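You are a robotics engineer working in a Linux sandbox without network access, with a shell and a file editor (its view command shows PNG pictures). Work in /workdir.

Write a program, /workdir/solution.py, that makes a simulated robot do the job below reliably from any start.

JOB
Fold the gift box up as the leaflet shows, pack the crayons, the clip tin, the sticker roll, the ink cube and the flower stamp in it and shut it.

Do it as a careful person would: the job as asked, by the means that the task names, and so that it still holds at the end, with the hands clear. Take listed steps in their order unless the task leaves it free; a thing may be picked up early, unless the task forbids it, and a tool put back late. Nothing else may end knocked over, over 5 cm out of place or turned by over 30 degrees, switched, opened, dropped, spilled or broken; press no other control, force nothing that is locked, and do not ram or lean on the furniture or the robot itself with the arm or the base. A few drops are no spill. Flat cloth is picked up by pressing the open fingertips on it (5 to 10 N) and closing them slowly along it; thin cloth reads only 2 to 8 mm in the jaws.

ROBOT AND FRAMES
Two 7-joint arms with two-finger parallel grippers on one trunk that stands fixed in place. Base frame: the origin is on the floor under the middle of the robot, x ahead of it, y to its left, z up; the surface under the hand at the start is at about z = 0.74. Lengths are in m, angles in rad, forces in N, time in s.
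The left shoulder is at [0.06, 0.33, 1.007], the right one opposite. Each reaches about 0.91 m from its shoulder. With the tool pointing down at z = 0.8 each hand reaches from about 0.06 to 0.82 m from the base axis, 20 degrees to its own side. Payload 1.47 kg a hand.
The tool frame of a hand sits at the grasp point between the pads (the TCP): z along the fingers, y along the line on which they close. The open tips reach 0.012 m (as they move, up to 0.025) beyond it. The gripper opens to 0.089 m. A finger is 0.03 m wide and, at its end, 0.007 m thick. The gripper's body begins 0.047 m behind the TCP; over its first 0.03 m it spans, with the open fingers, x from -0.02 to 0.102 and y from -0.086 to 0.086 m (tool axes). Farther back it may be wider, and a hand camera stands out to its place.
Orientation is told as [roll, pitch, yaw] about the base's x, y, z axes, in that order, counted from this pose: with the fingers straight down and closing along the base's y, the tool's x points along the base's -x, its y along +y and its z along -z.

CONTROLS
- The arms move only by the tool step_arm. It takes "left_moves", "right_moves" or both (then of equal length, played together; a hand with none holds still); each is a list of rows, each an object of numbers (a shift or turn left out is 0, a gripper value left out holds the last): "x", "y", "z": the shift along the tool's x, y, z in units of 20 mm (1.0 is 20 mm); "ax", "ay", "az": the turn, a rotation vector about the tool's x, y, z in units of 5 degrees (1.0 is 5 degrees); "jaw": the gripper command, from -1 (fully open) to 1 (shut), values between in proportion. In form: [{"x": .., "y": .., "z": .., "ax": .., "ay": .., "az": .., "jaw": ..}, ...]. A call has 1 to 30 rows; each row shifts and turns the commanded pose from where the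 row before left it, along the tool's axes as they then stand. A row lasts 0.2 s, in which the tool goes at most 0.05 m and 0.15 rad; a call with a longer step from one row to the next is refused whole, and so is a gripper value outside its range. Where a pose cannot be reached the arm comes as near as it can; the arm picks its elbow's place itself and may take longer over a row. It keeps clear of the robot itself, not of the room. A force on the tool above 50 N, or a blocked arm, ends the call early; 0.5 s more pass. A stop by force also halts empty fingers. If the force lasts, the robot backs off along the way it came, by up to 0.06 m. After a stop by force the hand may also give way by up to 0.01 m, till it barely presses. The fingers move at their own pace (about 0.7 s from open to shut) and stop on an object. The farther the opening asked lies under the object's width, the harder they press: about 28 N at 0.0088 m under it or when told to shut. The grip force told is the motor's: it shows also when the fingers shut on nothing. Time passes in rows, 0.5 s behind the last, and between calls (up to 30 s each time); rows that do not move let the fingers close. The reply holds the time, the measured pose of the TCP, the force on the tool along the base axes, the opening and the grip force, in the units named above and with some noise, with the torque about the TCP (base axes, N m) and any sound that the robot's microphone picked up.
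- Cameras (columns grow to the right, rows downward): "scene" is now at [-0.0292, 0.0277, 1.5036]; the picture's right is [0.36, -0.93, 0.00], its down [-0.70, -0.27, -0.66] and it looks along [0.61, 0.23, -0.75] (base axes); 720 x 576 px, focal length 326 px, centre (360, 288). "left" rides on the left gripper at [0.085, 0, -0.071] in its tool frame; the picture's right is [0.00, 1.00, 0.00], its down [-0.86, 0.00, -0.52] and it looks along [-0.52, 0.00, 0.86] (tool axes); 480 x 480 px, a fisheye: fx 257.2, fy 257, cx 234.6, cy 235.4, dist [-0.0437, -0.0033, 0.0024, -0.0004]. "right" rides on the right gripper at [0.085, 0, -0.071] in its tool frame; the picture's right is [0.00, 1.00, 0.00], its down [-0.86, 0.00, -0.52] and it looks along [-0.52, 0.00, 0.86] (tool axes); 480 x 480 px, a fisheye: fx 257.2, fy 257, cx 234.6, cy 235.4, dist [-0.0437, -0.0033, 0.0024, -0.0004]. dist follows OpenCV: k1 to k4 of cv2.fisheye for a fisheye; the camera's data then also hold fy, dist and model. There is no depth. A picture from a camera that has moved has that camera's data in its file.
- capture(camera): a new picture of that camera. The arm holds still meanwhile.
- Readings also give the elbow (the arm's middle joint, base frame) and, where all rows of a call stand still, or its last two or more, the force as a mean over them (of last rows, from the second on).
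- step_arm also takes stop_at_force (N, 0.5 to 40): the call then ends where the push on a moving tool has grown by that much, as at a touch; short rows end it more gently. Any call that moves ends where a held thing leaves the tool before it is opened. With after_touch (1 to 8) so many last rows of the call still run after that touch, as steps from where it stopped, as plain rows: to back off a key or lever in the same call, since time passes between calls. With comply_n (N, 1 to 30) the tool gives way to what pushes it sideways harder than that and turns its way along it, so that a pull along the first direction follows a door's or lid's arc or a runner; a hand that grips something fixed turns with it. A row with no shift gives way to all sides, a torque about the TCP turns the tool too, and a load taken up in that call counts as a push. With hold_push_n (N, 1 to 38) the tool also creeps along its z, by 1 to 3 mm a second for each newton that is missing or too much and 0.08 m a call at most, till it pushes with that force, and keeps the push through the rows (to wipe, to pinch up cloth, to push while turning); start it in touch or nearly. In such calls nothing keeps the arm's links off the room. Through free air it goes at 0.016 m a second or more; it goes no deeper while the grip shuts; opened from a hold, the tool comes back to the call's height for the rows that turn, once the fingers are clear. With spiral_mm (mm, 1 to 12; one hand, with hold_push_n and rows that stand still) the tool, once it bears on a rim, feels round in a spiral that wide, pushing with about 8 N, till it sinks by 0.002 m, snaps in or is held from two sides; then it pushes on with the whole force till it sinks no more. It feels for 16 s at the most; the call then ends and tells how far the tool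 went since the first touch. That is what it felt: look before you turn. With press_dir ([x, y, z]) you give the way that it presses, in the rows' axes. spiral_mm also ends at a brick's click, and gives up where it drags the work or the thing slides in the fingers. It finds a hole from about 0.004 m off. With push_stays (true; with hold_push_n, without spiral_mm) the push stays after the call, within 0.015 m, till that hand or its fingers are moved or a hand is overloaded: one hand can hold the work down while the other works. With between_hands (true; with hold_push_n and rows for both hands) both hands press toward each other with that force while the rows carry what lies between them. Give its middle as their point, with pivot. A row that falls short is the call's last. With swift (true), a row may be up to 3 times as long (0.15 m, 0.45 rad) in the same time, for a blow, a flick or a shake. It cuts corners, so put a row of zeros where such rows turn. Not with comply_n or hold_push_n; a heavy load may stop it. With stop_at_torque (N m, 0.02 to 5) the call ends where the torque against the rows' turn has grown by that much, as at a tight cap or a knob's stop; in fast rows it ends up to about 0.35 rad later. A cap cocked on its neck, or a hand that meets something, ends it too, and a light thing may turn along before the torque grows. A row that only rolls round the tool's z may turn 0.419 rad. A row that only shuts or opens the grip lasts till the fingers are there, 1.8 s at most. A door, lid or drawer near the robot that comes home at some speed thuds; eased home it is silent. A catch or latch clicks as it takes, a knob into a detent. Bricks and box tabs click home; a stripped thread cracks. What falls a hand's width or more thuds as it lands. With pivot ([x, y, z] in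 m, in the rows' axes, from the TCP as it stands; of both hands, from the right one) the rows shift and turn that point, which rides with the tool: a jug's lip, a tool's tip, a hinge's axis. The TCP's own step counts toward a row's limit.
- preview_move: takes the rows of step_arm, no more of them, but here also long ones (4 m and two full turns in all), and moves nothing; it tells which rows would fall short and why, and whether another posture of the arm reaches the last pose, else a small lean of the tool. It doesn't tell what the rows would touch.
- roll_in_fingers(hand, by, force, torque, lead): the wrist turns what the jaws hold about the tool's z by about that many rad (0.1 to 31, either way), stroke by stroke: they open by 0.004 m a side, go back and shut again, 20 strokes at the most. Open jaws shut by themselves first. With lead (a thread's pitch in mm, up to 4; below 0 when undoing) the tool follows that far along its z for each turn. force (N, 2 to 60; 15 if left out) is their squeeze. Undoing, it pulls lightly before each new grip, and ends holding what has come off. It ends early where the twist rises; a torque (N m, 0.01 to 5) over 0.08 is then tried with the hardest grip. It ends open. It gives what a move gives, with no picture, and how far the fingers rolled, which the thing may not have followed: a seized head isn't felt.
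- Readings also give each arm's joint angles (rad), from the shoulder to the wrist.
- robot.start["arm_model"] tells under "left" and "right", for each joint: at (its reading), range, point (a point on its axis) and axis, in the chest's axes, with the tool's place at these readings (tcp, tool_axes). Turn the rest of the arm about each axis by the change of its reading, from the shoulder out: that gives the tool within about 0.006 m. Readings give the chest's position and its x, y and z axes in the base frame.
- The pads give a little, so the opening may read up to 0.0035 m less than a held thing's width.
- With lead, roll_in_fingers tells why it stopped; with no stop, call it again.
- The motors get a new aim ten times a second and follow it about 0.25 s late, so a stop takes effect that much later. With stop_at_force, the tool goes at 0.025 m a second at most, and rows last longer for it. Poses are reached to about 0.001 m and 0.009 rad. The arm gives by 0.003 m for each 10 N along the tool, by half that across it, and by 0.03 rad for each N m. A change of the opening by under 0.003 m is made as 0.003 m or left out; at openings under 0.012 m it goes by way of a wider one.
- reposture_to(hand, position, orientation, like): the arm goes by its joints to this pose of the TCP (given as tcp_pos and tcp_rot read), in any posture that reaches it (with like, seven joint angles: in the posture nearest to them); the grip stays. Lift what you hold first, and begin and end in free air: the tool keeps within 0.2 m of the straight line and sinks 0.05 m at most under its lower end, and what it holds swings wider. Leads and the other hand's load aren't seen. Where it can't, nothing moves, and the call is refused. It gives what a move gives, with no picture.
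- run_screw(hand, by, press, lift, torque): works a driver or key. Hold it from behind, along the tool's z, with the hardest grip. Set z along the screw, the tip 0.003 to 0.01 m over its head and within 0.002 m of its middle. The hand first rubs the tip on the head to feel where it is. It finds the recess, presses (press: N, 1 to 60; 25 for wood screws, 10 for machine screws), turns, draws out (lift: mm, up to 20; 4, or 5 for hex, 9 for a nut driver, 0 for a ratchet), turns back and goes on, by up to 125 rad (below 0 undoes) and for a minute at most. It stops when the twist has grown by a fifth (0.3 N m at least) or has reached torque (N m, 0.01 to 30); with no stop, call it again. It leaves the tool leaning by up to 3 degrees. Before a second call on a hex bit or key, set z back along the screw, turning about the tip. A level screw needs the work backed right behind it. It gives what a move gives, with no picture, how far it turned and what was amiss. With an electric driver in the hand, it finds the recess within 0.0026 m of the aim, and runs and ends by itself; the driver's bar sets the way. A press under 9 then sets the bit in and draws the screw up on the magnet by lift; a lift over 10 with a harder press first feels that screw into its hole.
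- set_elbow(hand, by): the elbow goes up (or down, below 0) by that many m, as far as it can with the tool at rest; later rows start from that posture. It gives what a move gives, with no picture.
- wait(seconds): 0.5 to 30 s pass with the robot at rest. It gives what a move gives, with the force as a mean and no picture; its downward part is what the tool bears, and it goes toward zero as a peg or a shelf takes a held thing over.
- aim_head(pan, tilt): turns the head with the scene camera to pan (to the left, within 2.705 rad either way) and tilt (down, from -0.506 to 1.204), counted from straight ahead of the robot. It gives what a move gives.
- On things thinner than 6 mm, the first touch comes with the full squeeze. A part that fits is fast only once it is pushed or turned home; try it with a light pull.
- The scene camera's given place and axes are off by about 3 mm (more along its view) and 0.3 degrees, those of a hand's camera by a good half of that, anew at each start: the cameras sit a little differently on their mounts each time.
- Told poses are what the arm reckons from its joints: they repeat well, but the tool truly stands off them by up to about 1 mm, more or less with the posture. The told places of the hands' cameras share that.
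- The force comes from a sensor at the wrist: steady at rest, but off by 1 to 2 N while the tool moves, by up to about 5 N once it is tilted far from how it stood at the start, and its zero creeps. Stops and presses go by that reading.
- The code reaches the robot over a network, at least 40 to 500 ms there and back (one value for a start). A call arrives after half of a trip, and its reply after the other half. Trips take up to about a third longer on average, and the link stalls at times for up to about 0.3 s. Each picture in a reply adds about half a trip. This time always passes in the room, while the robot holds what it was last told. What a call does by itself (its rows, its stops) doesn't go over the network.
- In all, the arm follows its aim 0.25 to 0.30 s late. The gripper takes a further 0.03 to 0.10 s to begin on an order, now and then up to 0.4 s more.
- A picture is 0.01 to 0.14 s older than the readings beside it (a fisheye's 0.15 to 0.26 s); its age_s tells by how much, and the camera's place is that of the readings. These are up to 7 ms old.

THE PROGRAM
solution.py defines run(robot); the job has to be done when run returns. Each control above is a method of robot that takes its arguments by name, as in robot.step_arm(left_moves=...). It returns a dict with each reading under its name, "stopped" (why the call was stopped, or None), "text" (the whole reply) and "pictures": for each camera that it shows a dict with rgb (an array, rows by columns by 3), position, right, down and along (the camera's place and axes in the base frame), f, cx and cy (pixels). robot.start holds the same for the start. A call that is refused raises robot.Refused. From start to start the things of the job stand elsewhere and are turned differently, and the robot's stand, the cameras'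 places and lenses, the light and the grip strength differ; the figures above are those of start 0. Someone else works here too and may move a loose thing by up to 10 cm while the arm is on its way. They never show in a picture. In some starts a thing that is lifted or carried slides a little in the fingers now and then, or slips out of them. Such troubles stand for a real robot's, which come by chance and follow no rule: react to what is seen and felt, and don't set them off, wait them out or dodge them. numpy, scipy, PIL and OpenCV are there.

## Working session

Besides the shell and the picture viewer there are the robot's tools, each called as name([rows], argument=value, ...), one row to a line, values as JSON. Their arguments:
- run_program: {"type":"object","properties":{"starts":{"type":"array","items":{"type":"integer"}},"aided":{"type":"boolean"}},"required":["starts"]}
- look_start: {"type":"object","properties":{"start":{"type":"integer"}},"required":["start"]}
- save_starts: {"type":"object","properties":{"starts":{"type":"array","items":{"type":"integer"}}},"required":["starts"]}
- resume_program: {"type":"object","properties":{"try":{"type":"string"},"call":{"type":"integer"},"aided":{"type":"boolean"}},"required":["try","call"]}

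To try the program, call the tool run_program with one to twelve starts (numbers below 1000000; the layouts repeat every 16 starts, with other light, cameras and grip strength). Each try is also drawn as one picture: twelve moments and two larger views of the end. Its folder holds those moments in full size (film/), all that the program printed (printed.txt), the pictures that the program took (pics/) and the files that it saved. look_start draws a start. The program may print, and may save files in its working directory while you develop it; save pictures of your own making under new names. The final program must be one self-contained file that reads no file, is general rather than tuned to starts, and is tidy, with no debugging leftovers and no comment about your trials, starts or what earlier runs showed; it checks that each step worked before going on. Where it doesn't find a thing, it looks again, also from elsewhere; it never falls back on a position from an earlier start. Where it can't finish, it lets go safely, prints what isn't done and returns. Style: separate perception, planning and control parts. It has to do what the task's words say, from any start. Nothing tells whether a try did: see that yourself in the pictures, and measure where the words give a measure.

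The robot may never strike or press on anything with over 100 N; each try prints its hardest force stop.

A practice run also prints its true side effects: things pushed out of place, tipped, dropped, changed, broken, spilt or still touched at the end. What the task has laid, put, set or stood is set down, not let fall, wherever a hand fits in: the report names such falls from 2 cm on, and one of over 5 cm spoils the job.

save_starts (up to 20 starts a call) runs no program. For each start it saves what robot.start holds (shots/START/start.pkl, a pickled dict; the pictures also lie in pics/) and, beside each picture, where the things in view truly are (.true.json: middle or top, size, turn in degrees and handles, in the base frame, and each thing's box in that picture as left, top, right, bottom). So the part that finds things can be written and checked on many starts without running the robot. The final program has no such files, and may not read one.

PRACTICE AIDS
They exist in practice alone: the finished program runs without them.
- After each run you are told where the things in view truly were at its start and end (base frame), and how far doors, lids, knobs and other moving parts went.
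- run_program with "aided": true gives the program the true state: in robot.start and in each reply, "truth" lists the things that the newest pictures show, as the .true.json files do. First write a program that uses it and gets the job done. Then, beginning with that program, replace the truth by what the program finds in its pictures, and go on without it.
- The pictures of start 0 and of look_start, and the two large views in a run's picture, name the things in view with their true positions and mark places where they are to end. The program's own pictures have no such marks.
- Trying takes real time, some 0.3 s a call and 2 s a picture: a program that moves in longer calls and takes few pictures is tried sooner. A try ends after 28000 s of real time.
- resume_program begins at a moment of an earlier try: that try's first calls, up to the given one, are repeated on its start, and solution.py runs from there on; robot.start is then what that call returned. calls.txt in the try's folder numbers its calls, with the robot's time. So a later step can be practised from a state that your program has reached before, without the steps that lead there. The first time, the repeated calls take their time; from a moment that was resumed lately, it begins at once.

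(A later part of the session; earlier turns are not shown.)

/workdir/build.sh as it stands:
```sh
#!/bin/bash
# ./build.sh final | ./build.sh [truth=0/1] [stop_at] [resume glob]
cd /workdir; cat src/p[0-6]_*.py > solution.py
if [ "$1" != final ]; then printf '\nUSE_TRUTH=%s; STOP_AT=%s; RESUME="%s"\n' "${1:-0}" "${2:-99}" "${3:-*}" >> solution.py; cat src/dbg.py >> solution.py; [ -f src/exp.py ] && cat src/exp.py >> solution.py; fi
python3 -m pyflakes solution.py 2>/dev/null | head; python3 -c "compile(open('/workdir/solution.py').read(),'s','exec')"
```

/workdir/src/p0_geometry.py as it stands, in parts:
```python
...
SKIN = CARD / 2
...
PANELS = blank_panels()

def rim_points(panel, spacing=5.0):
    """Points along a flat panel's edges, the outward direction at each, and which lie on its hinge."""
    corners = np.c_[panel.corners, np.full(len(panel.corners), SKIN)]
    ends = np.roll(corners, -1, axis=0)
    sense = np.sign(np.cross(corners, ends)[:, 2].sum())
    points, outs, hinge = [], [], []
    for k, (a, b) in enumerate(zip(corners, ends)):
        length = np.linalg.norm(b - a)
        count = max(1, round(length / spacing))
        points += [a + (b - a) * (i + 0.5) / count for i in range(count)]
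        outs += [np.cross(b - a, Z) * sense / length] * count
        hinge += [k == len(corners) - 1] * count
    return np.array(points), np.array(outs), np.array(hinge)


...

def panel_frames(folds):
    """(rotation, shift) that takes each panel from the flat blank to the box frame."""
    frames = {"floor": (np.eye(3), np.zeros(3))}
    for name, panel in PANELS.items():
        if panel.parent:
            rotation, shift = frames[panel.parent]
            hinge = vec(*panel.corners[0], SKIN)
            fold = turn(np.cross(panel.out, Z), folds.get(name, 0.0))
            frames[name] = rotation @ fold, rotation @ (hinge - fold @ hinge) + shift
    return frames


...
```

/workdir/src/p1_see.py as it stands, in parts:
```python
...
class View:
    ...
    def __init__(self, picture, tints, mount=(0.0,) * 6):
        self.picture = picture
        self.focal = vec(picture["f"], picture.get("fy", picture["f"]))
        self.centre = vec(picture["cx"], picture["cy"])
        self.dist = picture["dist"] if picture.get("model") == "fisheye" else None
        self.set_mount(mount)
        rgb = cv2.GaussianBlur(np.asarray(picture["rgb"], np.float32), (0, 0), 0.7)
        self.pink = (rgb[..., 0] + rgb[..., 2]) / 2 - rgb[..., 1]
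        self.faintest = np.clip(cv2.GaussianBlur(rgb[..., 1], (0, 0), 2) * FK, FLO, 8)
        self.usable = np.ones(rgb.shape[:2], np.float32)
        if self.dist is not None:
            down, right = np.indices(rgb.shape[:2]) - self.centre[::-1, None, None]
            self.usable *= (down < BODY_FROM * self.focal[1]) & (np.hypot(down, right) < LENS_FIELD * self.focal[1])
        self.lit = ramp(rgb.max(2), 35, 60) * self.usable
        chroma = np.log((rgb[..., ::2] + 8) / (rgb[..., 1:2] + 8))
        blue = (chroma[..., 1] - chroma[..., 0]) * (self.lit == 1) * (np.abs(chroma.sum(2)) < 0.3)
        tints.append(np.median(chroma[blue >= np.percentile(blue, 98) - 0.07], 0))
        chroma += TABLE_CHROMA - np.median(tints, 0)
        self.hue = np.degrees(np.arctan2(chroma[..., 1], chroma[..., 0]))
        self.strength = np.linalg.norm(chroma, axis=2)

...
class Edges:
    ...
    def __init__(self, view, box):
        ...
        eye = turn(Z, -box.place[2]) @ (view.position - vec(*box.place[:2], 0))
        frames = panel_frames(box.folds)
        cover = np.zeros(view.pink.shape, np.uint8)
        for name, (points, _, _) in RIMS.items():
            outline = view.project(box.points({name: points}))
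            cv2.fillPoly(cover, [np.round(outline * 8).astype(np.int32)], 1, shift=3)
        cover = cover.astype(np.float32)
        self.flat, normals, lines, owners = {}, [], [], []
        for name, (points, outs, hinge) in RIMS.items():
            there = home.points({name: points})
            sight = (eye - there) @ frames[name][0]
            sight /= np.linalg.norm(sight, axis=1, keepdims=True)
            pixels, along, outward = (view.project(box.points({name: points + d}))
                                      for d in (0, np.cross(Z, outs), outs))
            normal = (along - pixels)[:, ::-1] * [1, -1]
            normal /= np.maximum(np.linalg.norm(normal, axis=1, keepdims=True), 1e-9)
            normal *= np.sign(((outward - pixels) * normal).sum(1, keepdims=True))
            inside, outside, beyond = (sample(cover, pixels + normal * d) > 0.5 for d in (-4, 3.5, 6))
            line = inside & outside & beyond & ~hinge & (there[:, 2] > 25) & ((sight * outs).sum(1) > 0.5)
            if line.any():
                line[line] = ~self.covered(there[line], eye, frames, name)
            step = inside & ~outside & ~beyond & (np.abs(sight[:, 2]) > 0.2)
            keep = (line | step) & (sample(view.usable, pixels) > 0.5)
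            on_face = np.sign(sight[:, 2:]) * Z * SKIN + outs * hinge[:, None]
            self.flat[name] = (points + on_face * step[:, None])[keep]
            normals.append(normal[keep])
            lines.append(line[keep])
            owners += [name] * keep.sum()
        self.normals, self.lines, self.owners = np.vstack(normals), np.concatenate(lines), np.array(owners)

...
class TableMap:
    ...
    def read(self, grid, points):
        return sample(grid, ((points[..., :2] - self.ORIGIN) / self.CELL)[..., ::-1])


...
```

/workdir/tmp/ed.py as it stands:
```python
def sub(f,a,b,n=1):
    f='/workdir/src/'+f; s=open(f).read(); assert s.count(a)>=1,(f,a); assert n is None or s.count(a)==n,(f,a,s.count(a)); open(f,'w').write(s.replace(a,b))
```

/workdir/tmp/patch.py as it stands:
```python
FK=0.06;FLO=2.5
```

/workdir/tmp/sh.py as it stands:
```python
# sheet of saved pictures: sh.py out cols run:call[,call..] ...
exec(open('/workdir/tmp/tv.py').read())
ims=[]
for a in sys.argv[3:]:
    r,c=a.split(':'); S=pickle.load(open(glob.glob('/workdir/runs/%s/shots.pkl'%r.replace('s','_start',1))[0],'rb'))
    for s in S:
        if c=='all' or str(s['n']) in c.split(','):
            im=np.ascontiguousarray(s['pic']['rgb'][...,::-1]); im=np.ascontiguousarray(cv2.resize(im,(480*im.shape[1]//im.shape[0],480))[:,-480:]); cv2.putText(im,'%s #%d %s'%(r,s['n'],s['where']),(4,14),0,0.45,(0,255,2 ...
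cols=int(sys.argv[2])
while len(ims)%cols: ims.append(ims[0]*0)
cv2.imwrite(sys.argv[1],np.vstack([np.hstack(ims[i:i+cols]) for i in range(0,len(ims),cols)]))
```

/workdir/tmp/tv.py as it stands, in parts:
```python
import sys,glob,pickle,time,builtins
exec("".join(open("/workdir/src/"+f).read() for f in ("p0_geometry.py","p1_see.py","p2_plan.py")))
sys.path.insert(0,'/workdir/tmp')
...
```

```bash
cd /workdir; cat > tmp/e.py <<'E'
exec(open('/workdir/tmp/ed.py').read())
f='p0_geometry.py'
s=open('/workdir/src/'+f).read()
a=s.index('def rim_points'); b=s.index('def panel_frames')
s=s[:a]+'''def rim_points(name, spacing=5.0):
    """Points along a flat panel's edges, the outward direction at each, and which lie on a crease."""
    corners = np.c_[PANELS[name].corners, np.full(len(PANELS[name].corners), SKIN)]
    ends = np.roll(corners, -1, axis=0)
    sense = np.sign(np.cross(corners, ends)[:, 2].sum())
    points, outs = [], []
    for a, b in zip(corners, ends):
        length = np.linalg.norm(b - a)
        count = max(1, round(length / spacing))
        points += [a + (b - a) * (i + 0.5) / count for i in range(count)]
        outs += [np.cross(b - a, Z) * sense / length] * count
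    points, creased = np.array(points), np.zeros(len(points), bool)
    for other, panel in PANELS.items():
        if name in (other, panel.parent):
            low, high = np.sort([panel.corners[0], panel.corners[-1]], axis=0)
            creased |= ((points[:, :2] > low - 0.5) & (points[:, :2] < high + 0.5)).all(1)
    return points, np.array(outs), creased


RIMS = {name: rim_points(name) for name in PANELS}


'''+s[b:]
open('/workdir/src/'+f,'w').write(s)
f='p1_see.py'
sub(f,'for name, (points, outs, hinge) in RIMS.items():','for name, (points, outs, creased) in RIMS.items():')
sub(f,'beyond & ~hinge &','beyond & ~creased &')
sub(f,'outs * hinge[:, None]','outs * creased[:, None]')
sub(f,'* FK, FLO, 8)','* 0.07, 3, 8)')
E
python3 tmp/e.py; rm tmp/patch.py; python3 tmp/ev.py '055*[45],060*,061*,063*'
```

```text
055s5 shut the lid sup 0.77 [ 0.5 -0.7  0.3] B +0(0.9) Lid +13(1.0)
060s1 shut the lid sup 0.82 [ 1.2  0.6 -0.1] B -0(0.9) Lid +13(1.0)
060s13 shut the lid sup 0.81 [-0.2  0.6  0.1] B -0(0.9) Lid +9(1.0)
060s8 fold the side walls up sup 0.93 [0.6 1.  0.2] SL +1(0.9) SR +1(0.5) eLF -1(1.0) eLB -0(1.0) eRF -11(0.0) eRB +0(0.9)
060s9 shut the lid sup 0.82 [-0.9  1.5  0.7] B +0(0.9) Lid +12(1.0)
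061s15 shut the lid sup 0.79 [-0.2 -0.5  0.2] B +0(0.9) Lid +13(1.0)
061s48 shut the lid sup 0.79 [0.5 0.6 0.5] B -0(0.9) Lid +11(1.0)
061s54 shut the lid sup 0.82 [1.  0.8 0.4] B -0(0.9) Lid +9(1.0)
063s55 shut the lid sup 0.80 [ 0.4  0.6 -0.1] B -0(0.9) Lid +12(1.0)
crease the side flaps            n13 sup min 0.93 med 0.98  pos max 1.6 med 0.9  ang max 3.1 med 1.3  t 0.5
fold the side walls up           n13 sup min 0.90 med 0.95  pos max 1.7 med 1.0  ang max 11.0 med 1.3  t 1.4
fold the left ears in            n13 sup min 0.88 med 0.93  pos max 1.7 med 1.1  ang max 2.0 med 1.1  t 0.5
fold the right ears in           n26 sup min 0.81 med 0.93  pos max 2.0 med 1.2  ang max 2.9 med 0.6  t 0.5
fold and latch the front wall    n12 sup min 0.88 med 0.94  pos max 1.4 med 1.1  ang max 2.1 med 1.7  t 0.4
fold back wall, wings and tuck   n12 sup min 0.80 med 0.87  pos max 2.1 med 1.1  ang max 3.8 med 3.0  t 0.5
shut the lid                     n11 sup min 0.77 med 0.82  pos max 1.7 med 0.9  ang max 13.1 med 10.9  t 0.5
pack the crayons                 n4 sup min 0.85 med 0.86  pos max 1.7 med 1.6  ang max 0.0 med 0.0  t 0.4
```

```bash
cd /workdir; ./build.sh 0
```

```text
(no output)
```

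run_program(starts=[66,72,74,76,78,71], aided=true)

```text
start 66: the program ran to its end; ended at 537 s after 269 calls; force stops 0; side effects: none; picture: runs/064_start66/film.png
truly, at the start (base frame, m): gift box middle [0.474, 0.124, 0.741], turned -68.0 degrees; crayons middle [0.373, -0.141, 0.753], turned 94.0 degrees; gift box inside top [0.476, 0.125, 0.743], turned -68.0 degrees; clip tin middle [0.528, -0.165, 0.753], turned 108.0 degrees; sticker roll middle [0.441, -0.086, 0.753], turned 98.0 degrees; ink cube middle [0.515, -0.076, 0.753], turned 92.0 degrees; flower stamp middle [0.453, -0.175, 0.754], turned 106.0 degrees; gift box front wall middle [0.388, 0.089, 0.741], turned to -0.0 degrees (shut 90.0, open 0.0); gift box wall top middle [0.365, 0.08, 0.741], turned to -0.0 degrees (shut 90.0, open 0.0); cream goods tray middle [0.447, -0.131, 0.745], turned 98.0 degrees; gift box left side middle [0.432, 0.229, 0.741], turned to 0.0 degrees (shut 90.0, open 0.0); gift box inner wall middle [0.342, 0.071, 0.741], turned to 0.0 degrees (shut 90.0, open 0.0); gift box back wall middle [0.561, 0.159, 0.741], turned to -0.0 degrees (shut 90.0, open 0.0); gift box left front ear middle [0.343, 0.193, 0.741], turned to -0.0 degrees (shut 90.0, open 0.0); gift box right side middle [0.517, 0.019, 0.741], turned to 0.0 degrees (shut 90.0, open 0.0); gift box right front ear middle [0.428, -0.016, 0.741], turned to -0.0 degrees (shut 90.0, open 0.0)
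truly, at the end (base frame, m): gift box middle [0.414, 0.108, 0.741], turned -82.0 degrees; crayons middle [0.453, 0.042, 0.775], turned 98.0 degrees; gift box inside top [0.416, 0.108, 0.743], turned -82.0 degrees; clip tin middle [0.528, -0.165, 0.753], turned 108.0 degrees; sticker roll middle [0.441, -0.086, 0.753], turned 98.0 degrees; ink cube middle [0.515, -0.076, 0.753], turned 92.0 degrees; flower stamp middle [0.453, -0.175, 0.754], turned 106.0 degrees; gift box right side middle [0.426, 0.017, 0.763], turned to 88.8 degrees (shut 90.0, open 0.0); gift box left side middle [0.402, 0.199, 0.763], turned to 89.4 degrees (shut 90.0, open 0.0); gift box right lid wing middle [0.572, 0.041, 0.826], turned to 88.5 degrees (shut 90.0, open 0.0); gift box right back ear middle [0.493, 0.05, 0.763], turned to 85.1 degrees (shut 90.0, open 0.0); gift box right front ear middle [0.355, 0.034, 0.764], turned to 89.5 degrees (shut 90.0, open 0.0); gift box left front ear middle [0.338, 0.163, 0.763], turned to 89.5 degrees (shut 90.0, open 0.0); cream goods tray middle [0.447, -0.131, 0.745], turned 98.0 degrees; gift box left back ear middle [0.474, 0.184, 0.763], turned to 86.1 degrees (shut 90.0, open 0.0); gift box left lid wing middle [0.549, 0.214, 0.826], turned to 90.9 degrees (shut 90.0, open 0.0)
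truly, parts that move: gift box front wall turns from 90 (shut) to 0 (open) degrees: -0 at the start, -0 to 90.6 on the way, 89.3 at the end; gift box wall top turns from 90 (shut) to 0 (open) degrees: -0 at the start, -0 to 98 on the way, 84.5 at the end; gift box left side turns from 90 (shut) to 0 (open) degrees: 0 at the start, -0.1 to 158.1 on the way, 89.4 at the end; gift box inner wall turns from 90 (shut) to 0 (open) degrees: 0 at the start, 0 to 106.6 on the way, 94.5 at the end; gift box back wall turns from 90 (shut) to 0 (open) degrees: -0 at the start, -0 to 84.3 on the way, 39.4 at the end; gift box left front ear turns from 90 (shut) to 0 (open) degrees: -0 at the start, -69.6 to 158.4 on the way, 89.5 at the end; gift box right side turns from 90 (shut) to 0 (open) degrees: 0 at the start, -0.1 to 155.3 on the way, 88.8 at the end; gift box right front ear turns from 90 (shut) to 0 (open) degrees: -0 at the start, -59.6 to 158.3 on the way, 89.5 at the end
Trouble while trying to pack the crayons: the crayons is not at its place in the box.
Trouble while trying to pack the crayons: the crayons does not stay where it was seen.
Trouble while trying to pack the crayons: the crayons does not stay where it was seen.
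Trouble while trying to pack the crayons: the crayons does not stay where it was seen.
Trouble while trying to pack the crayons: the crayons does not stay where it was seen.
Not done: pack the crayons; pack the clip tin; pack the sticker roll; pack the ink cube; pack the flower stamp; shut the lid.

start 72: the program ran to its end; ended at 572 s after 255 calls; force stops 0; side effects: none; picture: runs/064_start72/film.png
truly, at the start (base frame, m): gift box middle [0.564, 0.188, 0.741], turned -112.0 degrees; crayons middle [0.63, -0.088, 0.753], turned -94.0 degrees; gift box inside top [0.566, 0.187, 0.743], turned -112.0 degrees; clip tin middle [0.48, -0.044, 0.753], turned -80.0 degrees; sticker roll middle [0.555, -0.133, 0.753], turned -90.0 degrees; ink cube middle [0.48, -0.134, 0.753], turned -96.0 degrees; flower stamp middle [0.555, -0.043, 0.754], turned -82.0 degrees; gift box left side middle [0.608, 0.293, 0.741], turned to 0.0 degrees (shut 90.0, open 0.0); gift box front wall middle [0.478, 0.224, 0.741], turned to -0.0 degrees (shut 90.0, open 0.0); gift box wall top middle [0.455, 0.233, 0.741], turned to -0.0 degrees (shut 90.0, open 0.0); gift box left front ear middle [0.519, 0.329, 0.741], turned to -0.0 degrees (shut 90.0, open 0.0); gift box back wall middle [0.651, 0.152, 0.741], turned to -0.0 degrees (shut 90.0, open 0.0); gift box left back ear middle [0.693, 0.257, 0.741], turned to 0.0 degrees (shut 90.0, open 0.0); gift box inner wall middle [0.433, 0.242, 0.741], turned to 0.0 degrees (shut 90.0, open 0.0); gift box right side middle [0.521, 0.083, 0.741], turned to 0.0 degrees (shut 90.0, open 0.0); gift box right front ear middle [0.433, 0.12, 0.741], turned to -0.0 degrees (shut 90.0, open 0.0)
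truly, at the end (base frame, m): gift box middle [0.461, 0.169, 0.741], turned -89.0 degrees; crayons middle [0.488, 0.123, 0.752], turned -89.0 degrees; gift box inside top [0.462, 0.169, 0.743], turned -89.0 degrees; clip tin middle [0.484, 0.195, 0.752], turned -169.0 degrees; sticker roll middle [0.427, 0.219, 0.752], turned -88.0 degrees; ink cube middle [0.43, 0.166, 0.752], turned -89.0 degrees; flower stamp middle [0.43, 0.114, 0.753], turned -89.0 degrees; gift box right lid wing middle [0.467, 0.083, 0.766], turned to 92.8 degrees (shut 90.0, open 0.0); gift box right side middle [0.462, 0.077, 0.763], turned to 89.4 degrees (shut 90.0, open 0.0); gift box right back ear middle [0.53, 0.103, 0.763], turned to 89.7 degrees (shut 90.0, open 0.0); gift box right front ear middle [0.393, 0.103, 0.763], turned to 89.5 degrees (shut 90.0, open 0.0); gift box lid middle [0.468, 0.169, 0.782], turned to 94.9 degrees (shut 90.0, open 0.0); gift box wall top middle [0.392, 0.168, 0.785], turned to 84.5 degrees (shut 90.0, open 0.0); cream goods tray middle [0.555, -0.088, 0.745], turned -89.0 degrees; gift box inner wall middle [0.396, 0.168, 0.764], turned to 94.6 degrees (shut 90.0, open 0.0); gift box lid flap middle [0.4, 0.168, 0.762], turned to 84.7 degrees (shut 90.0, open 0.0)
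truly, parts that move: gift box left side turns from 90 (shut) to 0 (open) degrees: 0 at the start, -0.1 to 158.9 on the way, 89.8 at the end; gift box front wall turns from 90 (shut) to 0 (open) degrees: -0 at the start, -0 to 90.8 on the way, 89.3 at the end; gift box wall top turns from 90 (shut) to 0 (open) degrees: -0 at the start, -0 to 98 on the way, 84.5 at the end; gift box left front ear turns from 90 (shut) to 0 (open) degrees: -0 at the start, -71.8 to 160.3 on the way, 89.5 at the end; gift box back wall turns from 90 (shut) to 0 (open) degrees: -0 at the start, -0.4 to 90.6 on the way, 87.3 at the end; gift box left back ear turns from 90 (shut) to 0 (open) degrees: 0 at the start, -71.7 to 168.2 on the way, 89.3 at the end; gift box inner wall turns from 90 (shut) to 0 (open) degrees: 0 at the start, 0 to 109.8 on the way, 94.6 at the end; gift box right side turns from 90 (shut) to 0 (open) degrees: 0 at the start, -0.1 to 154 on the way, 89.4 at the end
The box is folded, packed and shut.

start 74: the program ran to its end; ended at 647 s after 259 calls; force stops 0; side effects: none; picture: runs/064_start74/film.png
truly, at the start (base frame, m): gift box middle [0.533, 0.209, 0.741], turned -107.0 degrees; crayons middle [0.575, -0.187, 0.753], turned 170.0 degrees; gift box inside top [0.535, 0.208, 0.743], turned -107.0 degrees; clip tin middle [0.635, -0.043, 0.753], turned -176.0 degrees; sticker roll middle [0.538, -0.108, 0.753], turned 174.0 degrees; ink cube middle [0.545, -0.033, 0.753], turned 168.0 degrees; flower stamp middle [0.627, -0.117, 0.754], turned -178.0 degrees; gift box front wall middle [0.444, 0.237, 0.741], turned to -0.0 degrees (shut 90.0, open 0.0); gift box wall top middle [0.421, 0.244, 0.741], turned to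 -0.0 degrees (shut 90.0, open 0.0); gift box right side middle [0.5, 0.101, 0.741], turned to 0.0 degrees (shut 90.0, open 0.0); gift box inner wall middle [0.397, 0.252, 0.741], turned to 0.0 degrees (shut 90.0, open 0.0); gift box right front ear middle [0.409, 0.13, 0.741], turned to -0.0 degrees (shut 90.0, open 0.0); gift box back wall middle [0.622, 0.181, 0.741], turned to -0.0 degrees (shut 90.0, open 0.0); gift box left side middle [0.567, 0.317, 0.741], turned to 0.0 degrees (shut 90.0, open 0.0); gift box left front ear middle [0.476, 0.345, 0.741], turned to -0.0 degrees (shut 90.0, open 0.0); gift box right back ear middle [0.588, 0.074, 0.741], turned to 0.0 degrees (shut 90.0, open 0.0)
truly, at the end (base frame, m): gift box middle [0.425, 0.193, 0.741], turned -89.0 degrees; crayons middle [0.452, 0.148, 0.752], turned 91.0 degrees; gift box inside top [0.426, 0.193, 0.743], turned -89.0 degrees; clip tin middle [0.449, 0.22, 0.752], turned 95.0 degrees; sticker roll middle [0.392, 0.243, 0.752], turned 177.0 degrees; ink cube middle [0.394, 0.19, 0.752], turned -179.0 degrees; flower stamp middle [0.394, 0.139, 0.753], turned -179.0 degrees; gift box right lid wing middle [0.43, 0.106, 0.766], turned to 92.9 degrees (shut 90.0, open 0.0); gift box right side middle [0.426, 0.101, 0.763], turned to 89.4 degrees (shut 90.0, open 0.0); gift box right back ear middle [0.494, 0.126, 0.763], turned to 89.8 degrees (shut 90.0, open 0.0); gift box right front ear middle [0.357, 0.127, 0.763], turned to 89.5 degrees (shut 90.0, open 0.0); gift box lid middle [0.431, 0.193, 0.782], turned to 94.3 degrees (shut 90.0, open 0.0); gift box wall top middle [0.356, 0.192, 0.785], turned to 84.5 degrees (shut 90.0, open 0.0); gift box inner wall middle [0.36, 0.192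, 0.764], turned to 94.5 degrees (shut 90.0, open 0.0); gift box lid flap middle [0.364, 0.192, 0.763], turned to 85.4 degrees (shut 90.0, open 0.0); gift box back wall middle [0.497, 0.194, 0.763], turned to 87.8 degrees (shut 90.0, open 0.0)
truly, parts that move: gift box front wall turns from 90 (shut) to 0 (open) degrees: -0 at the start, -0 to 90.7 on the way, 89.3 at the end; gift box wall top turns from 90 (shut) to 0 (open) degrees: -0 at the start, -0 to 98.1 on the way, 84.5 at the end; gift box right side turns from 90 (shut) to 0 (open) degrees: 0 at the start, -0.1 to 156.4 on the way, 89.4 at the end; gift box inner wall turns from 90 (shut) to 0 (open) degrees: 0 at the start, 0 to 109.1 on the way, 94.5 at the end; gift box right front ear turns from 90 (shut) to 0 (open) degrees: -0 at the start, -63.1 to 160.5 on the way, 89.5 at the end; gift box back wall turns from 90 (shut) to 0 (open) degrees: -0 at the start, -0.2 to 90.6 on the way, 87.8 at the end; gift box left side turns from 90 (shut) to 0 (open) degrees: 0 at the start, -0.1 to 158.8 on the way, 89.3 at the end; gift box left front ear turns from 90 (shut) to 0 (open) degrees: -0 at the start, -71.5 to 158.4 on the way, 89.5 at the end
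The box is folded, packed and shut.

start 76: the program ran to its end; ended at 523 s after 255 calls; force stops 0; side effects: none; picture: runs/064_start76/film.png
truly, at the start (base frame, m): gift box middle [0.497, 0.25, 0.741], turned -95.0 degrees; crayons middle [0.386, -0.006, 0.753], turned 67.0 degrees; gift box inside top [0.498, 0.25, 0.743], turned -95.0 degrees; clip tin middle [0.513, -0.098, 0.753], turned 81.0 degrees; sticker roll middle [0.471, 0.012, 0.753], turned 71.0 degrees; ink cube middle [0.542, -0.013, 0.753], turned 65.0 degrees; flower stamp middle [0.442, -0.074, 0.754], turned 79.0 degrees; cream goods tray middle [0.456, -0.031, 0.745], turned 71.0 degrees; gift box front wall middle [0.404, 0.258, 0.741], turned to -0.0 degrees (shut 90.0, open 0.0); gift box wall top middle [0.379, 0.26, 0.741], turned to -0.0 degrees (shut 90.0, open 0.0); gift box right front ear middle [0.392, 0.146, 0.741], turned to -0.0 degrees (shut 90.0, open 0.0); gift box inner wall middle [0.355, 0.263, 0.741], turned to 0.0 degrees (shut 90.0, open 0.0); gift box right side middle [0.487, 0.137, 0.741], turned to 0.0 degrees (shut 90.0, open 0.0); gift box left front ear middle [0.412, 0.371, 0.741], turned to -0.0 degrees (shut 90.0, open 0.0); gift box left side middle [0.507, 0.362, 0.741], turned to 0.0 degrees (shut 90.0, open 0.0); gift box back wall middle [0.59, 0.241, 0.741], turned to -0.0 degrees (shut 90.0, open 0.0)
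truly, at the end (base frame, m): gift box middle [0.407, 0.249, 0.741], turned -91.0 degrees; crayons middle [0.432, 0.204, 0.752], turned 90.0 degrees; gift box inside top [0.408, 0.249, 0.743], turned -91.0 degrees; clip tin middle [0.431, 0.271, 0.752], turned -6.0 degrees; sticker roll middle [0.376, 0.3, 0.752], turned 71.0 degrees; ink cube middle [0.375, 0.247, 0.752], turned 89.0 degrees; flower stamp middle [0.374, 0.196, 0.753], turned 89.0 degrees; gift box right lid wing middle [0.409, 0.163, 0.766], turned to 92.2 degrees (shut 90.0, open 0.0); gift box right side middle [0.405, 0.158, 0.763], turned to 89.4 degrees (shut 90.0, open 0.0); gift box right back ear middle [0.473, 0.181, 0.763], turned to 90.3 degrees (shut 90.0, open 0.0); gift box right front ear middle [0.337, 0.186, 0.763], turned to 89.5 degrees (shut 90.0, open 0.0); gift box lid middle [0.413, 0.249, 0.782], turned to 93.9 degrees (shut 90.0, open 0.0); gift box wall top middle [0.338, 0.251, 0.785], turned to 82.9 degrees (shut 90.0, open 0.0); cream goods tray middle [0.456, -0.031, 0.745], turned 71.0 degrees; gift box inner wall middle [0.342, 0.251, 0.764], turned to 96.1 degrees (shut 90.0, open 0.0); gift box lid flap middle [0.346, 0.251, 0.763], turned to 85.9 degrees (shut 90.0, open 0.0)
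truly, parts that move: gift box front wall turns from 90 (shut) to 0 (open) degrees: -0 at the start, -0 to 90.7 on the way, 89.4 at the end; gift box wall top turns from 90 (shut) to 0 (open) degrees: -0 at the start, -0 to 98.1 on the way, 82.9 at the end; gift box right front ear turns from 90 (shut) to 0 (open) degrees: -0 at the start, -55.8 to 160.2 on the way, 89.5 at the end; gift box inner wall turns from 90 (shut) to 0 (open) degrees: 0 at the start, 0 to 110.4 on the way, 96.1 at the end; gift box right side turns from 90 (shut) to 0 (open) degrees: 0 at the start, -0.1 to 154.3 on the way, 89.4 at the end; gift box left front ear turns from 90 (shut) to 0 (open) degrees: -0 at the start, -72.6 to 161.1 on the way, 89.5 at the end; gift box left side turns from 90 (shut) to 0 (open) degrees: 0 at the start, -0.1 to 159.1 on the way, 89.3 at the end; gift box back wall turns from 90 (shut) to 0 (open) degrees: -0 at the start, -0.3 to 90.6 on the way, 88.1 at the end
The box is folded, packed and shut.

start 78: the program ran to its end; ended at 637 s after 292 calls; force stops 0; side effects: none; picture: runs/064_start78/film.png
truly, at the start (base frame, m): gift box middle [0.588, 0.259, 0.741], turned -89.0 degrees; crayons middle [0.618, -0.075, 0.753], turned -98.0 degrees; gift box inside top [0.589, 0.259, 0.743], turned -89.0 degrees; clip tin middle [0.471, -0.021, 0.753], turned -84.0 degrees; sticker roll middle [0.54, -0.115, 0.753], turned -94.0 degrees; ink cube middle [0.466, -0.111, 0.753], turned -100.0 degrees; flower stamp middle [0.546, -0.025, 0.754], turned -86.0 degrees; cream goods tray middle [0.543, -0.07, 0.745], turned -94.0 degrees; gift box left side middle [0.586, 0.372, 0.741], turned to 0.0 degrees (shut 90.0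, open 0.0); rag middle [0.577, -0.317, 0.75], its own corners [[0.436, -0.217, 0.741], [0.438, -0.39, 0.744], [0.723, -0.439, 0.741], [0.712, -0.225, 0.741]], 58% lying open; gift box left front ear middle [0.49, 0.37, 0.741], turned to -0.0 degrees (shut 90.0, open 0.0); gift box front wall middle [0.494, 0.257, 0.741], turned to -0.0 degrees (shut 90.0, open 0.0); gift box left back ear middle [0.678, 0.373, 0.741], turned to 0.0 degrees (shut 90.0, open 0.0); gift box back wall middle [0.681, 0.26, 0.741], turned to -0.0 degrees (shut 90.0, open 0.0); gift box wall top middle [0.469, 0.257, 0.741], turned to -0.0 degrees (shut 90.0, open 0.0); gift box inner wall middle [0.445, 0.256, 0.741], turned to 0.0 degrees (shut 90.0, open 0.0)
truly, at the end (base frame, m): gift box middle [0.438, 0.209, 0.741], turned -92.0 degrees; crayons middle [0.463, 0.166, 0.752], turned -92.0 degrees; gift box inside top [0.44, 0.209, 0.743], turned -92.0 degrees; clip tin middle [0.463, 0.232, 0.752], turned -171.0 degrees; sticker roll middle [0.409, 0.26, 0.752], turned -92.0 degrees; ink cube middle [0.408, 0.205, 0.752], turned -92.0 degrees; flower stamp middle [0.403, 0.155, 0.753], turned -92.0 degrees; gift box right lid wing middle [0.439, 0.122, 0.767], turned to 91.0 degrees (shut 90.0, open 0.0); gift box right side middle [0.435, 0.117, 0.763], turned to 89.3 degrees (shut 90.0, open 0.0); gift box right back ear middle [0.504, 0.139, 0.763], turned to 89.5 degrees (shut 90.0, open 0.0); gift box right front ear middle [0.367, 0.147, 0.763], turned to 89.5 degrees (shut 90.0, open 0.0); gift box lid middle [0.445, 0.209, 0.783], turned to 94.0 degrees (shut 90.0, open 0.0); gift box wall top middle [0.37, 0.211, 0.785], turned to 83.6 degrees (shut 90.0, open 0.0);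 gift box lid flap middle [0.378, 0.211, 0.764], turned to 85.6 degrees (shut 90.0, open 0.0); gift box inner wall middle [0.373, 0.211, 0.764], turned to 95.4 degrees (shut 90.0, open 0.0); gift box front wall middle [0.366, 0.212, 0.763], turned to 89.3 degrees (shut 90.0, open 0.0)
truly, parts that move: gift box left side turns from 90 (shut) to 0 (open) degrees: 0 at the start, -0.1 to 158.8 on the way, 89.3 at the end; gift box left front ear turns from 90 (shut) to 0 (open) degrees: -0 at the start, -71.7 to 157.7 on the way, 89.5 at the end; gift box front wall turns from 90 (shut) to 0 (open) degrees: -0 at the start, -0 to 90.7 on the way, 89.3 at the end; gift box left back ear turns from 90 (shut) to 0 (open) degrees: 0 at the start, -71.7 to 170.1 on the way, 89.4 at the end; gift box back wall turns from 90 (shut) to 0 (open) degrees: -0 at the start, -0.2 to 90.6 on the way, 87.5 at the end; gift box wall top turns from 90 (shut) to 0 (open) degrees: -0 at the start, -0 to 98.1 on the way, 83.6 at the end; gift box inner wall turns from 90 (shut) to 0 (open) degrees: 0 at the start, 0 to 110.5 on the way, 95.4 at the end; gift box right side turns from 90 (shut) to 0 (open) degrees: 0 at the start, -0.1 to 149.7 on the way, 89.3 at the end
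Trouble while trying to pack the crayons: stopped in row 10 (right hand): the held thing left the tool; the commanded pose is now the measured one.
Trouble while trying to pack the crayons: the fingers come down on something beside the crayons.
The box is folded, packed and shut.

start 71: the program ran to its end; ended at 684 s after 337 calls; force stops 1, the hardest at 50 N; side effects: none; picture: runs/064_start71/film.png
truly, at the start (base frame, m): gift box middle [0.525, 0.02, 0.741], turned -102.0 degrees; crayons middle [0.546, -0.237, 0.753], turned -104.0 degrees; gift box inside top [0.526, 0.02, 0.743], turned -102.0 degrees; clip tin middle [0.406, -0.166, 0.753], turned -90.0 degrees; sticker roll middle [0.464, -0.268, 0.753], turned -100.0 degrees; ink cube middle [0.39, -0.254, 0.753], turned -106.0 degrees; flower stamp middle [0.48, -0.179, 0.754], turned -92.0 degrees; rag middle [0.477, -0.467, 0.75], its own corners [[0.336, -0.367, 0.741], [0.338, -0.541, 0.744], [0.622, -0.59, 0.741], [0.612, -0.375, 0.741]], 58% lying open; gift box inner wall middle [0.385, 0.049, 0.741], turned to 0.0 degrees (shut 90.0, open 0.0); gift box wall top middle [0.409, 0.044, 0.741], turned to -0.0 degrees (shut 90.0, open 0.0); gift box front wall middle [0.433, 0.039, 0.741], turned to -0.0 degrees (shut 90.0, open 0.0); cream goods tray middle [0.472, -0.223, 0.745], turned -100.0 degrees; gift box right front ear middle [0.408, -0.071, 0.741], turned to -0.0 degrees (shut 90.0, open 0.0); gift box left front ear middle [0.454, 0.15, 0.741], turned to -0.0 degrees (shut 90.0, open 0.0); gift box right side middle [0.501, -0.091, 0.741], turned to 0.0 degrees (shut 90.0, open 0.0); gift box left side middle [0.548, 0.131, 0.741], turned to 0.0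 degrees (shut 90.0, open 0.0)
truly, at the end (base frame, m): gift box middle [0.412, 0.082, 0.741], turned -90.0 degrees; crayons middle [0.44, 0.039, 0.752], turned -90.0 degrees; gift box inside top [0.414, 0.082, 0.743], turned -90.0 degrees; clip tin middle [0.438, 0.106, 0.752], turned 179.0 degrees; sticker roll middle [0.464, -0.268, 0.753], turned -100.0 degrees; ink cube middle [0.39, -0.254, 0.753], turned -106.0 degrees; flower stamp middle [0.48, -0.179, 0.754], turned -92.0 degrees; gift box right side middle [0.412, -0.01, 0.763], turned to 88.8 degrees (shut 90.0, open 0.0); gift box left side middle [0.413, 0.174, 0.763], turned to 88.8 degrees (shut 90.0, open 0.0); gift box right lid wing middle [0.558, -0.005, 0.827], turned to 90.7 degrees (shut 90.0, open 0.0); gift box right back ear middle [0.483, 0.014, 0.763], turned to 84.1 degrees (shut 90.0, open 0.0); gift box right front ear middle [0.344, 0.017, 0.764], turned to 89.5 degrees (shut 90.0, open 0.0); gift box left front ear middle [0.344, 0.147, 0.764], turned to 89.5 degrees (shut 90.0, open 0.0); gift box left lid wing middle [0.558, 0.168, 0.827], turned to 91.1 degrees (shut 90.0, open 0.0); gift box left back ear middle [0.482, 0.149, 0.763], turned to 87.0 degrees (shut 90.0, open 0.0); gift box wall top middle [0.344, 0.082, 0.785], turned to 83.8 degrees (shut 90.0, open 0.0)
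truly, parts that move: gift box inner wall turns from 90 (shut) to 0 (open) degrees: 0 at the start, 0 to 109.5 on the way, 95.2 at the end; gift box wall top turns from 90 (shut) to 0 (open) degrees: -0 at the start, -0 to 97.8 on the way, 83.8 at the end; gift box front wall turns from 90 (shut) to 0 (open) degrees: -0 at the start, -0 to 90.7 on the way, 89.3 at the end; gift box right front ear turns from 90 (shut) to 0 (open) degrees: -0 at the start, -69.9 to 158.8 on the way, 89.5 at the end; gift box left front ear turns from 90 (shut) to 0 (open) degrees: -0 at the start, -67 to 161.1 on the way, 89.5 at the end; gift box right side turns from 90 (shut) to 0 (open) degrees: 0 at the start, -0.1 to 158.2 on the way, 88.8 at the end; gift box left side turns from 90 (shut) to 0 (open) degrees: 0 at the start, -0.4 to 157.6 on the way, 88.8 at the end; gift box right back ear turns from 90 (shut) to 0 (open) degrees: 0 at the start, -69.8 to 163.9 on the way, 84.1 at the end
Trouble while trying to lay the box out: stopped in row 4 (right hand): the force on the tool passed its limit at 50 N (the readings are from after the stop); the commanded pose is now the measured one.
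Trouble while trying to pack the clip tin: the clip tin is not at its place in the box.
Trouble while trying to pack the clip tin: the clip tin does not stay where it was seen.
Trouble while trying to pack the clip tin: the clip tin does not stay where it was seen.
Trouble while trying to pack the clip tin: the clip tin does not stay where it was seen.
Trouble while trying to pack the clip tin: the clip tin does not stay where it was seen.
Not done: pack the clip tin; pack the sticker roll; pack the ink cube; pack the flower stamp; shut the lid.
```

```bash
cd /workdir; F='s/(B|F|I|Lid|SL|SR|T|Tk|eLB|eLF|eRB|eRF|wL|wR)=-?[0-9]+ //g'; echo 66; sed -n '/== STEP 7/,$p' runs/064_start66/log.txt | sed -E "$F" | grep -v "withdraw\|look<" | cut -c1-150 | head -24; echo 78; sed -n '/== STEP 7/,/== STEP 8/p' runs/064_start78/log.txt | sed -E "$F" | grep -v "withdraw\|look<" | cut -c1-150; echo 71; head -32 runs/064_start71/log.txt | cut -c1-170 | grep -v withdraw;  sed -n '/== STEP 8/,$p' runs/064_start71/log.txt | sed -E "$F" | grep -v "withdraw\|look<" | cut -c1-150 | head -22
```

```text
66
== STEP 7 pack the crayons from call 165 t=377
#166 aim_at<pack |r -84.1,-245.3,75.3 F -0.4,0.1,0.5 o56.3 | box -0,0 y-0 t0
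  FIND crayons 0.68 [ 374. -148.   93.] err [ 1. -7.] -1 z [0.744, 0.762] tilt 0
#168 carry<pack |r -81.0,-249.4,38.1 F -0.2,-0.1,0.6 o56.3 | box -0,0 y-0 t0
#169 carry<pack |r -80.9,-249.0,10.2 F -0.2,-0.1,0.5 o56.3 | box -0,0 y-0 t0
#170 carry<pack |r -80.5,-249.0,10.6 F 0.1,-0.2,0.7 o40.0 | box -0,0 y-0 t0
#171 carry<pack |r 24.7,-44.1,58.3 F -0.4,-0.0,0.5 o40.0 | box -0,0 y-0 t0
#173 carry<pack |r 26.3,-43.8,37.7 F -0.0,-0.1,4.1 o38.3 | box -3,-2 y-1 t0
#174 carry<pack |r 25.6,-44.6,32.9 F -0.3,0.1,0.4 o38.0 | box -3,-2 y-1 t0
    !! stopped in row 1 (right hand): the force on the tool changed by as much as was asked; the commanded pose now lies on the row's line, as far alo
#175 set_down<pack |r 25.6,-44.1,29.7 F -0.4,0.3,0.9 o38.0 | box -3,-3 y-1 t0
    !! stopped in row 1 (right hand): the force on the tool changed by as much as was asked; the commanded pose now lies on the row's line, as far alo
#176 set_down<pack |r 25.3,-44.7,75.0 F -0.4,0.3,0.6 o43.9 | box -3,-3 y-1 t0
  FIND crayons 0.48 [454.5 -24.2  96. ] err [  1.5 -66.2] -2 z [0.743, 0.807] tilt 48
#178 pack<f |r 25.3,-150.1,85.0 F -0.3,0.0,0.7 o43.9 | box -3,-3 y-1 t0
#179 reposture<set_right_elbow | box -3,-3 y-1 t0
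== TROUBLE pack the crayons Failed('the crayons is not at its place in the box')
#190 reposture<set_right_elbow | box -3,-3 y-1 t0
  LOOK pack the crayons views 2 err [1.2 0.4 0.2] sup 0.89 0.6s
== STEP 7 pack the crayons from call 190 t=423
#191 aim_at<pack |r 20.5,-136.3,74.7 F -0.2,-0.1,0.7 o55.3 | box -1,-0 y-0 t0
  FIND crayons 0.72 [448.5  30.8 102. ] err [ -4.5 -11.2] 4 z [0.743, 0.807] tilt 48
#193 aim_at<pack |r 22.0,-81.3,75.2 F -0.2,-0.1,0.7 o55.3 | box -1,-0 y-0 t0
  FIND crayons 0.57 [459.5 -16.2  99. ] err [  6.5 -58.2] 1 z [0.743, 0.807] tilt 48
78
== STEP 7 pack the crayons from call 165 t=398
#166 aim_at<pack |r 190.8,-267.8,74.1 F -0.1,0.1,0.8 o56.1 | box -1,1 y-0 t0
  FIND crayons 0.66 [617. -76.  81.] err [-1. -1.] -1 z [0.744, 0.762] tilt 0
#168 carry<pack |r 192.0,-272.8,37.9 F 0.3,0.3,0.7 o56.1 | box -1,1 y-0 t0
#169 carry<pack |r 192.3,-273.3,9.8 F 0.2,0.0,0.8 o56.1 | box -0,1 y-0 t0
#170 carry<pack |r 192.1,-273.2,10.1 F 0.3,0.2,0.6 o38.4 | box -1,1 y-0 t0
#171 carry<pack |r 46.4,-163.4,38.0 F 0.1,0.5,0.7 o27.3 | box -0,1 y-0 t0
    !! stopped in row 10 (right hand): the held thing left the tool; the commanded pose is now the measured one
#172 set_down<pack |r 46.6,-163.1,75.3 F -0.1,0.1,0.8 o44.1 | box -0,1 y-0 t0
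== TROUBLE pack the crayons Failed('stopped in row 10 (right hand): the held thing left the tool; the commanded pose is now the measured one')
#183 reposture<set_right_elbow | box -1,1 y-0 t0
  LOOK pack the crayons views 2 err [ 1.  -1.7  0. ] sup 0.90 0.5s
== STEP 7 pack the crayons from call 183 t=437
#184 aim_at<pack |r 46.9,-163.2,75.0 F 0.4,0.3,0.8 o56.5 | box -1,2 y-0 t0
  FIND crayons 0.70 [511.3  20.1  96. ] err [8.3 0.1] -4 z [0.744, 0.775] tilt 10
#186 aim_at<pack |r 81.6,-182.0,75.2 F 0.3,0.0,0.8 o56.5 | box -1,2 y-0 t0
  FIND crayons 0.71 [502.3  15.1 102. ] err [-0.7 -4.9] 2 z [0.744, 0.775] tilt 10
#188 carry<pack |r 72.6,-187.6,37.8 F 0.2,-0.2,0.6 o56.5 | box -1,2 y-0 t0
#189 carry<pack |r 72.8,-186.7,21.5 F -0.1,0.2,1.6 o56.5 | box -1,2 y-0 t0
    !! stopped in row 1 (right hand): the force on the tool changed by as much as was asked; the commanded pose now lies on the row's line, as far alo
#190 set_down<pack |r 72.6,-187.7,75.0 F 0.4,0.2,0.9 o56.5 | box -1,2 y-0 t0
== TROUBLE pack the crayons Failed('the fingers come down on something beside the crayons')
#201 reposture<set_right_elbow | box -1,2 y-0 t0
  LOOK pack the crayons views 2 err [ 0.9 -1.5  0.1] sup 0.90 0.6s
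== STEP 7 pack the crayons from call 201 t=470
#202 aim_at<pack |r 72.8,-188.2,75.0 F 0.2,0.1,0.9 o55.6 | box -1,1 y-0 t0
  FIND crayons 0.63 [512.3  16.1 102. ] err [ 9.3 -3.9] 2 z [0.744, 0.775] tilt 10
#204 carry<pack |r 82.7,-186.7,37.6 F -0.1,0.1,0.5 o55.6 | box -1,1 y-0 t0
#205 carry<pack |r 82.8,-186.4,10.9 F -0.2,-0.2,2.0 o55.6 | box -1,1 y-0 t0
#206 carry<pack |r 82.3,-187.1,11.0 F -0.0,0.3,0.8 o38.4 | box -1,1 y-0 t0
#207 carry<pack |r 25.1,-43.9,58.0 F -0.3,-0.2,0.3 o38.0 | box -1,2 y-0 t0
#209 carry<pack |r 25.2,-44.5,35.1 F 0.0,-0.1,0.1 o38.0 | box -0,3 y-0 t0
#210 carry<pack |r 25.3,-44.1,10.8 F 0.1,0.1,0.9 o38.0 | box -0,3 y-0 t0
    !! stopped in row 2 (right hand): the force on the tool changed by as much as was asked; the commanded pose now lies on the row's line, as far alo
#211 set_down<pack |r 24.6,-44.5,75.0 F -0.1,-0.1,0.7 o44.1 | box -0,3 y-0 t0
  FIND crayons 0.73 [462.6 163.1  87. ] err [-0.4 -1.9] 0 z [0.743, 0.761] tilt 0
#213 pack<f |r 24.4,-149.6,84.1 F 0.4,-0.1,1.0 o44.1 | box -0,3 y-0 t0
#214 reposture<set_right_elbow | box -0,3 y-0 t0
== STEP 8 pack the clip tin from call 214 t=493
71
== STEP 0 lay the box out from call 0 t=0
#1 survey<lay_out |l 390.4,399.8,380.0 F 0.0,0.1,-0.1 o88.9 |r 389.8,-279.8,379.5 F -0.2,0.1,-0.1 o88.9 |  box 525,20 y-12 t0
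#2 reposture<survey |  box 525,20 y-12 t0
#3 reposture<set_right_elbow |  box 525,20 y-12 t0
#4 survey<lay_out |  box 525,20 y-12 t0
  FIND crayons 0.76 [ 553. -237.   75.] err [7. 0.] -1 z [0.744, 0.762] tilt 0
  FIND clip tin 0.63 [ 412. -166.    0.] err [6. 0.] 0 z [0.744, 0.762] tilt 0
  FIND sticker roll 0.76 [ 470. -268.    0.] err [6. 0.] -5 z [0.744, 0.763] tilt 0
  FIND ink cube 0.83 [ 394. -255.   72.] err [ 4. -1.] -2 z [0.744, 0.763] tilt 0
  FIND flower stamp 0.77 [ 484. -178.   87.] err [4. 1.] -1 z [0.744, 0.764] tilt 0
#6 lay_out<f |l -0.1,113.3,74.8 F -0.1,-0.0,-0.1 o0.0 |r -0.1,-114.1,73.7 F -0.2,-1.4,0.2 o0.0 |  box -2,-2 y-0 t0
#8 press<slide |l -0.3,114.2,6.1 F -0.3,0.0,-0.2 o0.0 |r 0.3,-114.2,6.8 F 0.6,-1.4,2.2 o0.0 |  box -2,-2 y-0 t0
#9 press<slide |l -0.3,114.3,4.4 F 2.4,-2.2,6.5 o0.0 |r 0.3,-114.2,5.8 F 1.6,0.7,15.1 o0.0 |  box -2,-2 y-0 t0
#10 slide<lay_out |l -18.4,128.3,4.8 F -1.0,0.2,1.5 o0.0 |r 0.3,-104.4,7.0 F -0.5,-1.5,3.8 o0.0 |  box -7,7 y2 t0
    !! stopped in row 4 (right hand): the force on the tool passed its limit at 50 N (the readings are from after the stop); the commanded pose is now the measured one
== TROUBLE lay the box out Failed('stopped in row 4 (right hand): the force on the tool passed its limit at 50 N (the readings are from after the stop); the commanded pos
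== STEP 0 lay the box out from call 16 t=34
#17 survey<lay_out |l 390.2,400.2,379.3 F -0.2,0.4,0.1 o88.9 |r 390.1,-279.6,380.0 F -0.1,0.1,-0.3 o88.9 |  box 521,29 y-9 t0
#18 reposture<survey |  box 521,29 y-9 t0
#19 reposture<set_right_elbow |  box 521,29 y-9 t0
#20 survey<lay_out |  box 521,29 y-9 t0
  FIND crayons 0.76 [ 553. -237.   75.] err [7. 0.] -1 z [0.744, 0.762] tilt 0
  FIND clip tin 0.62 [ 412. -166.    0.] err [6. 0.] 0 z [0.744, 0.762] tilt 0
  FIND sticker roll 0.74 [ 470. -268.    0.] err [6. 0.] -5 z [0.744, 0.763] tilt 0
  FIND ink cube 0.83 [ 394. -255.   72.] err [ 4. -1.] -2 z [0.744, 0.763] tilt 0
  FIND flower stamp 0.76 [ 484. -178.   87.] err [4. 1.] -1 z [0.744, 0.764] tilt 0
== STEP 8 pack the clip tin from call 194 t=426
#195 aim_at<pack |r -3.6,-249.4,74.8 F 0.1,-0.0,0.1 o64.0 | box -2,-1 y-0 t0
  FIND clip tin 0.70 [ 408. -163.    0.] err [2. 3.] 0 z [0.744, 0.762] tilt 0
#197 carry<pack |r -7.3,-247.2,38.1 F -0.4,-0.2,0.1 o64.0 | box -2,-1 y-0 t0
#198 carry<pack |r -7.6,-246.4,9.7 F -0.3,0.0,-0.2 o64.0 | box -2,-1 y-0 t0
#199 carry<pack |r -6.5,-247.0,10.4 F -0.2,0.4,0.0 o45.2 | box -2,-1 y-0 t0
#200 carry<pack |r 22.9,22.6,58.6 F -0.1,0.3,-0.1 o45.2 | box -2,-1 y-0 t0
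#202 carry<pack |r 22.6,22.2,35.5 F -0.1,-0.2,0.1 o45.2 | box -2,-2 y0 t0
#203 carry<pack |r 23.3,22.0,7.8 F -0.1,0.1,0.7 o45.2 | box -2,-2 y0 t0
    !! stopped in row 2 (right hand): the force on the tool changed by as much as was asked; the commanded pose now lies on the row's line, as far alo
#204 set_down<pack |r 23.3,22.1,74.4 F -0.1,0.1,-0.1 o51.5 | box -2,-2 y0 t0
  FIND clip tin 0.29 [437.8 100.8   0. ] err [-0.2 -5.2] 1 z [0.743, 0.761] tilt 0
#206 pack<f |r 22.4,-150.1,84.9 F -0.3,-0.1,0.0 o51.5 | box -2,-2 y0 t0
#207 reposture<set_right_elbow | box -2,-2 y0 t0
== TROUBLE pack the clip tin Failed('the clip tin is not at its place in the box')
#218 reposture<set_right_elbow | box -2,-2 y0 t0
  LOOK pack the clip tin views 2 err [1.5 1.4 0.4] sup 0.85 0.5s
== STEP 8 pack the clip tin from call 218 t=472
#219 aim_at<pack |r 24.3,22.4,73.1 F -0.2,0.2,0.1 o63.7 | box -1,-1 y-0 t0
  FIND clip tin 0.14 [436.8  98.8   0. ] err [-1.2 -7.2] 1 z [0.743, 0.761] tilt 0
#221 search_thing<aim_at |r 23.8,23.0,160.0 F -0.1,-0.4,0.3 o88.9 | box -1,-1 y-0 t0
  FIND clip tin 0.71 [439.8 106.8   0. ] err [1.8 0.8] 1 z [0.743, 0.761] tilt 0
```

```bash
cd /workdir; python3 tmp/sh.py tmp/s.png 3 064s66:167,172,177 064s71:7,205 064s78:185
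```

```text
(no output)
```

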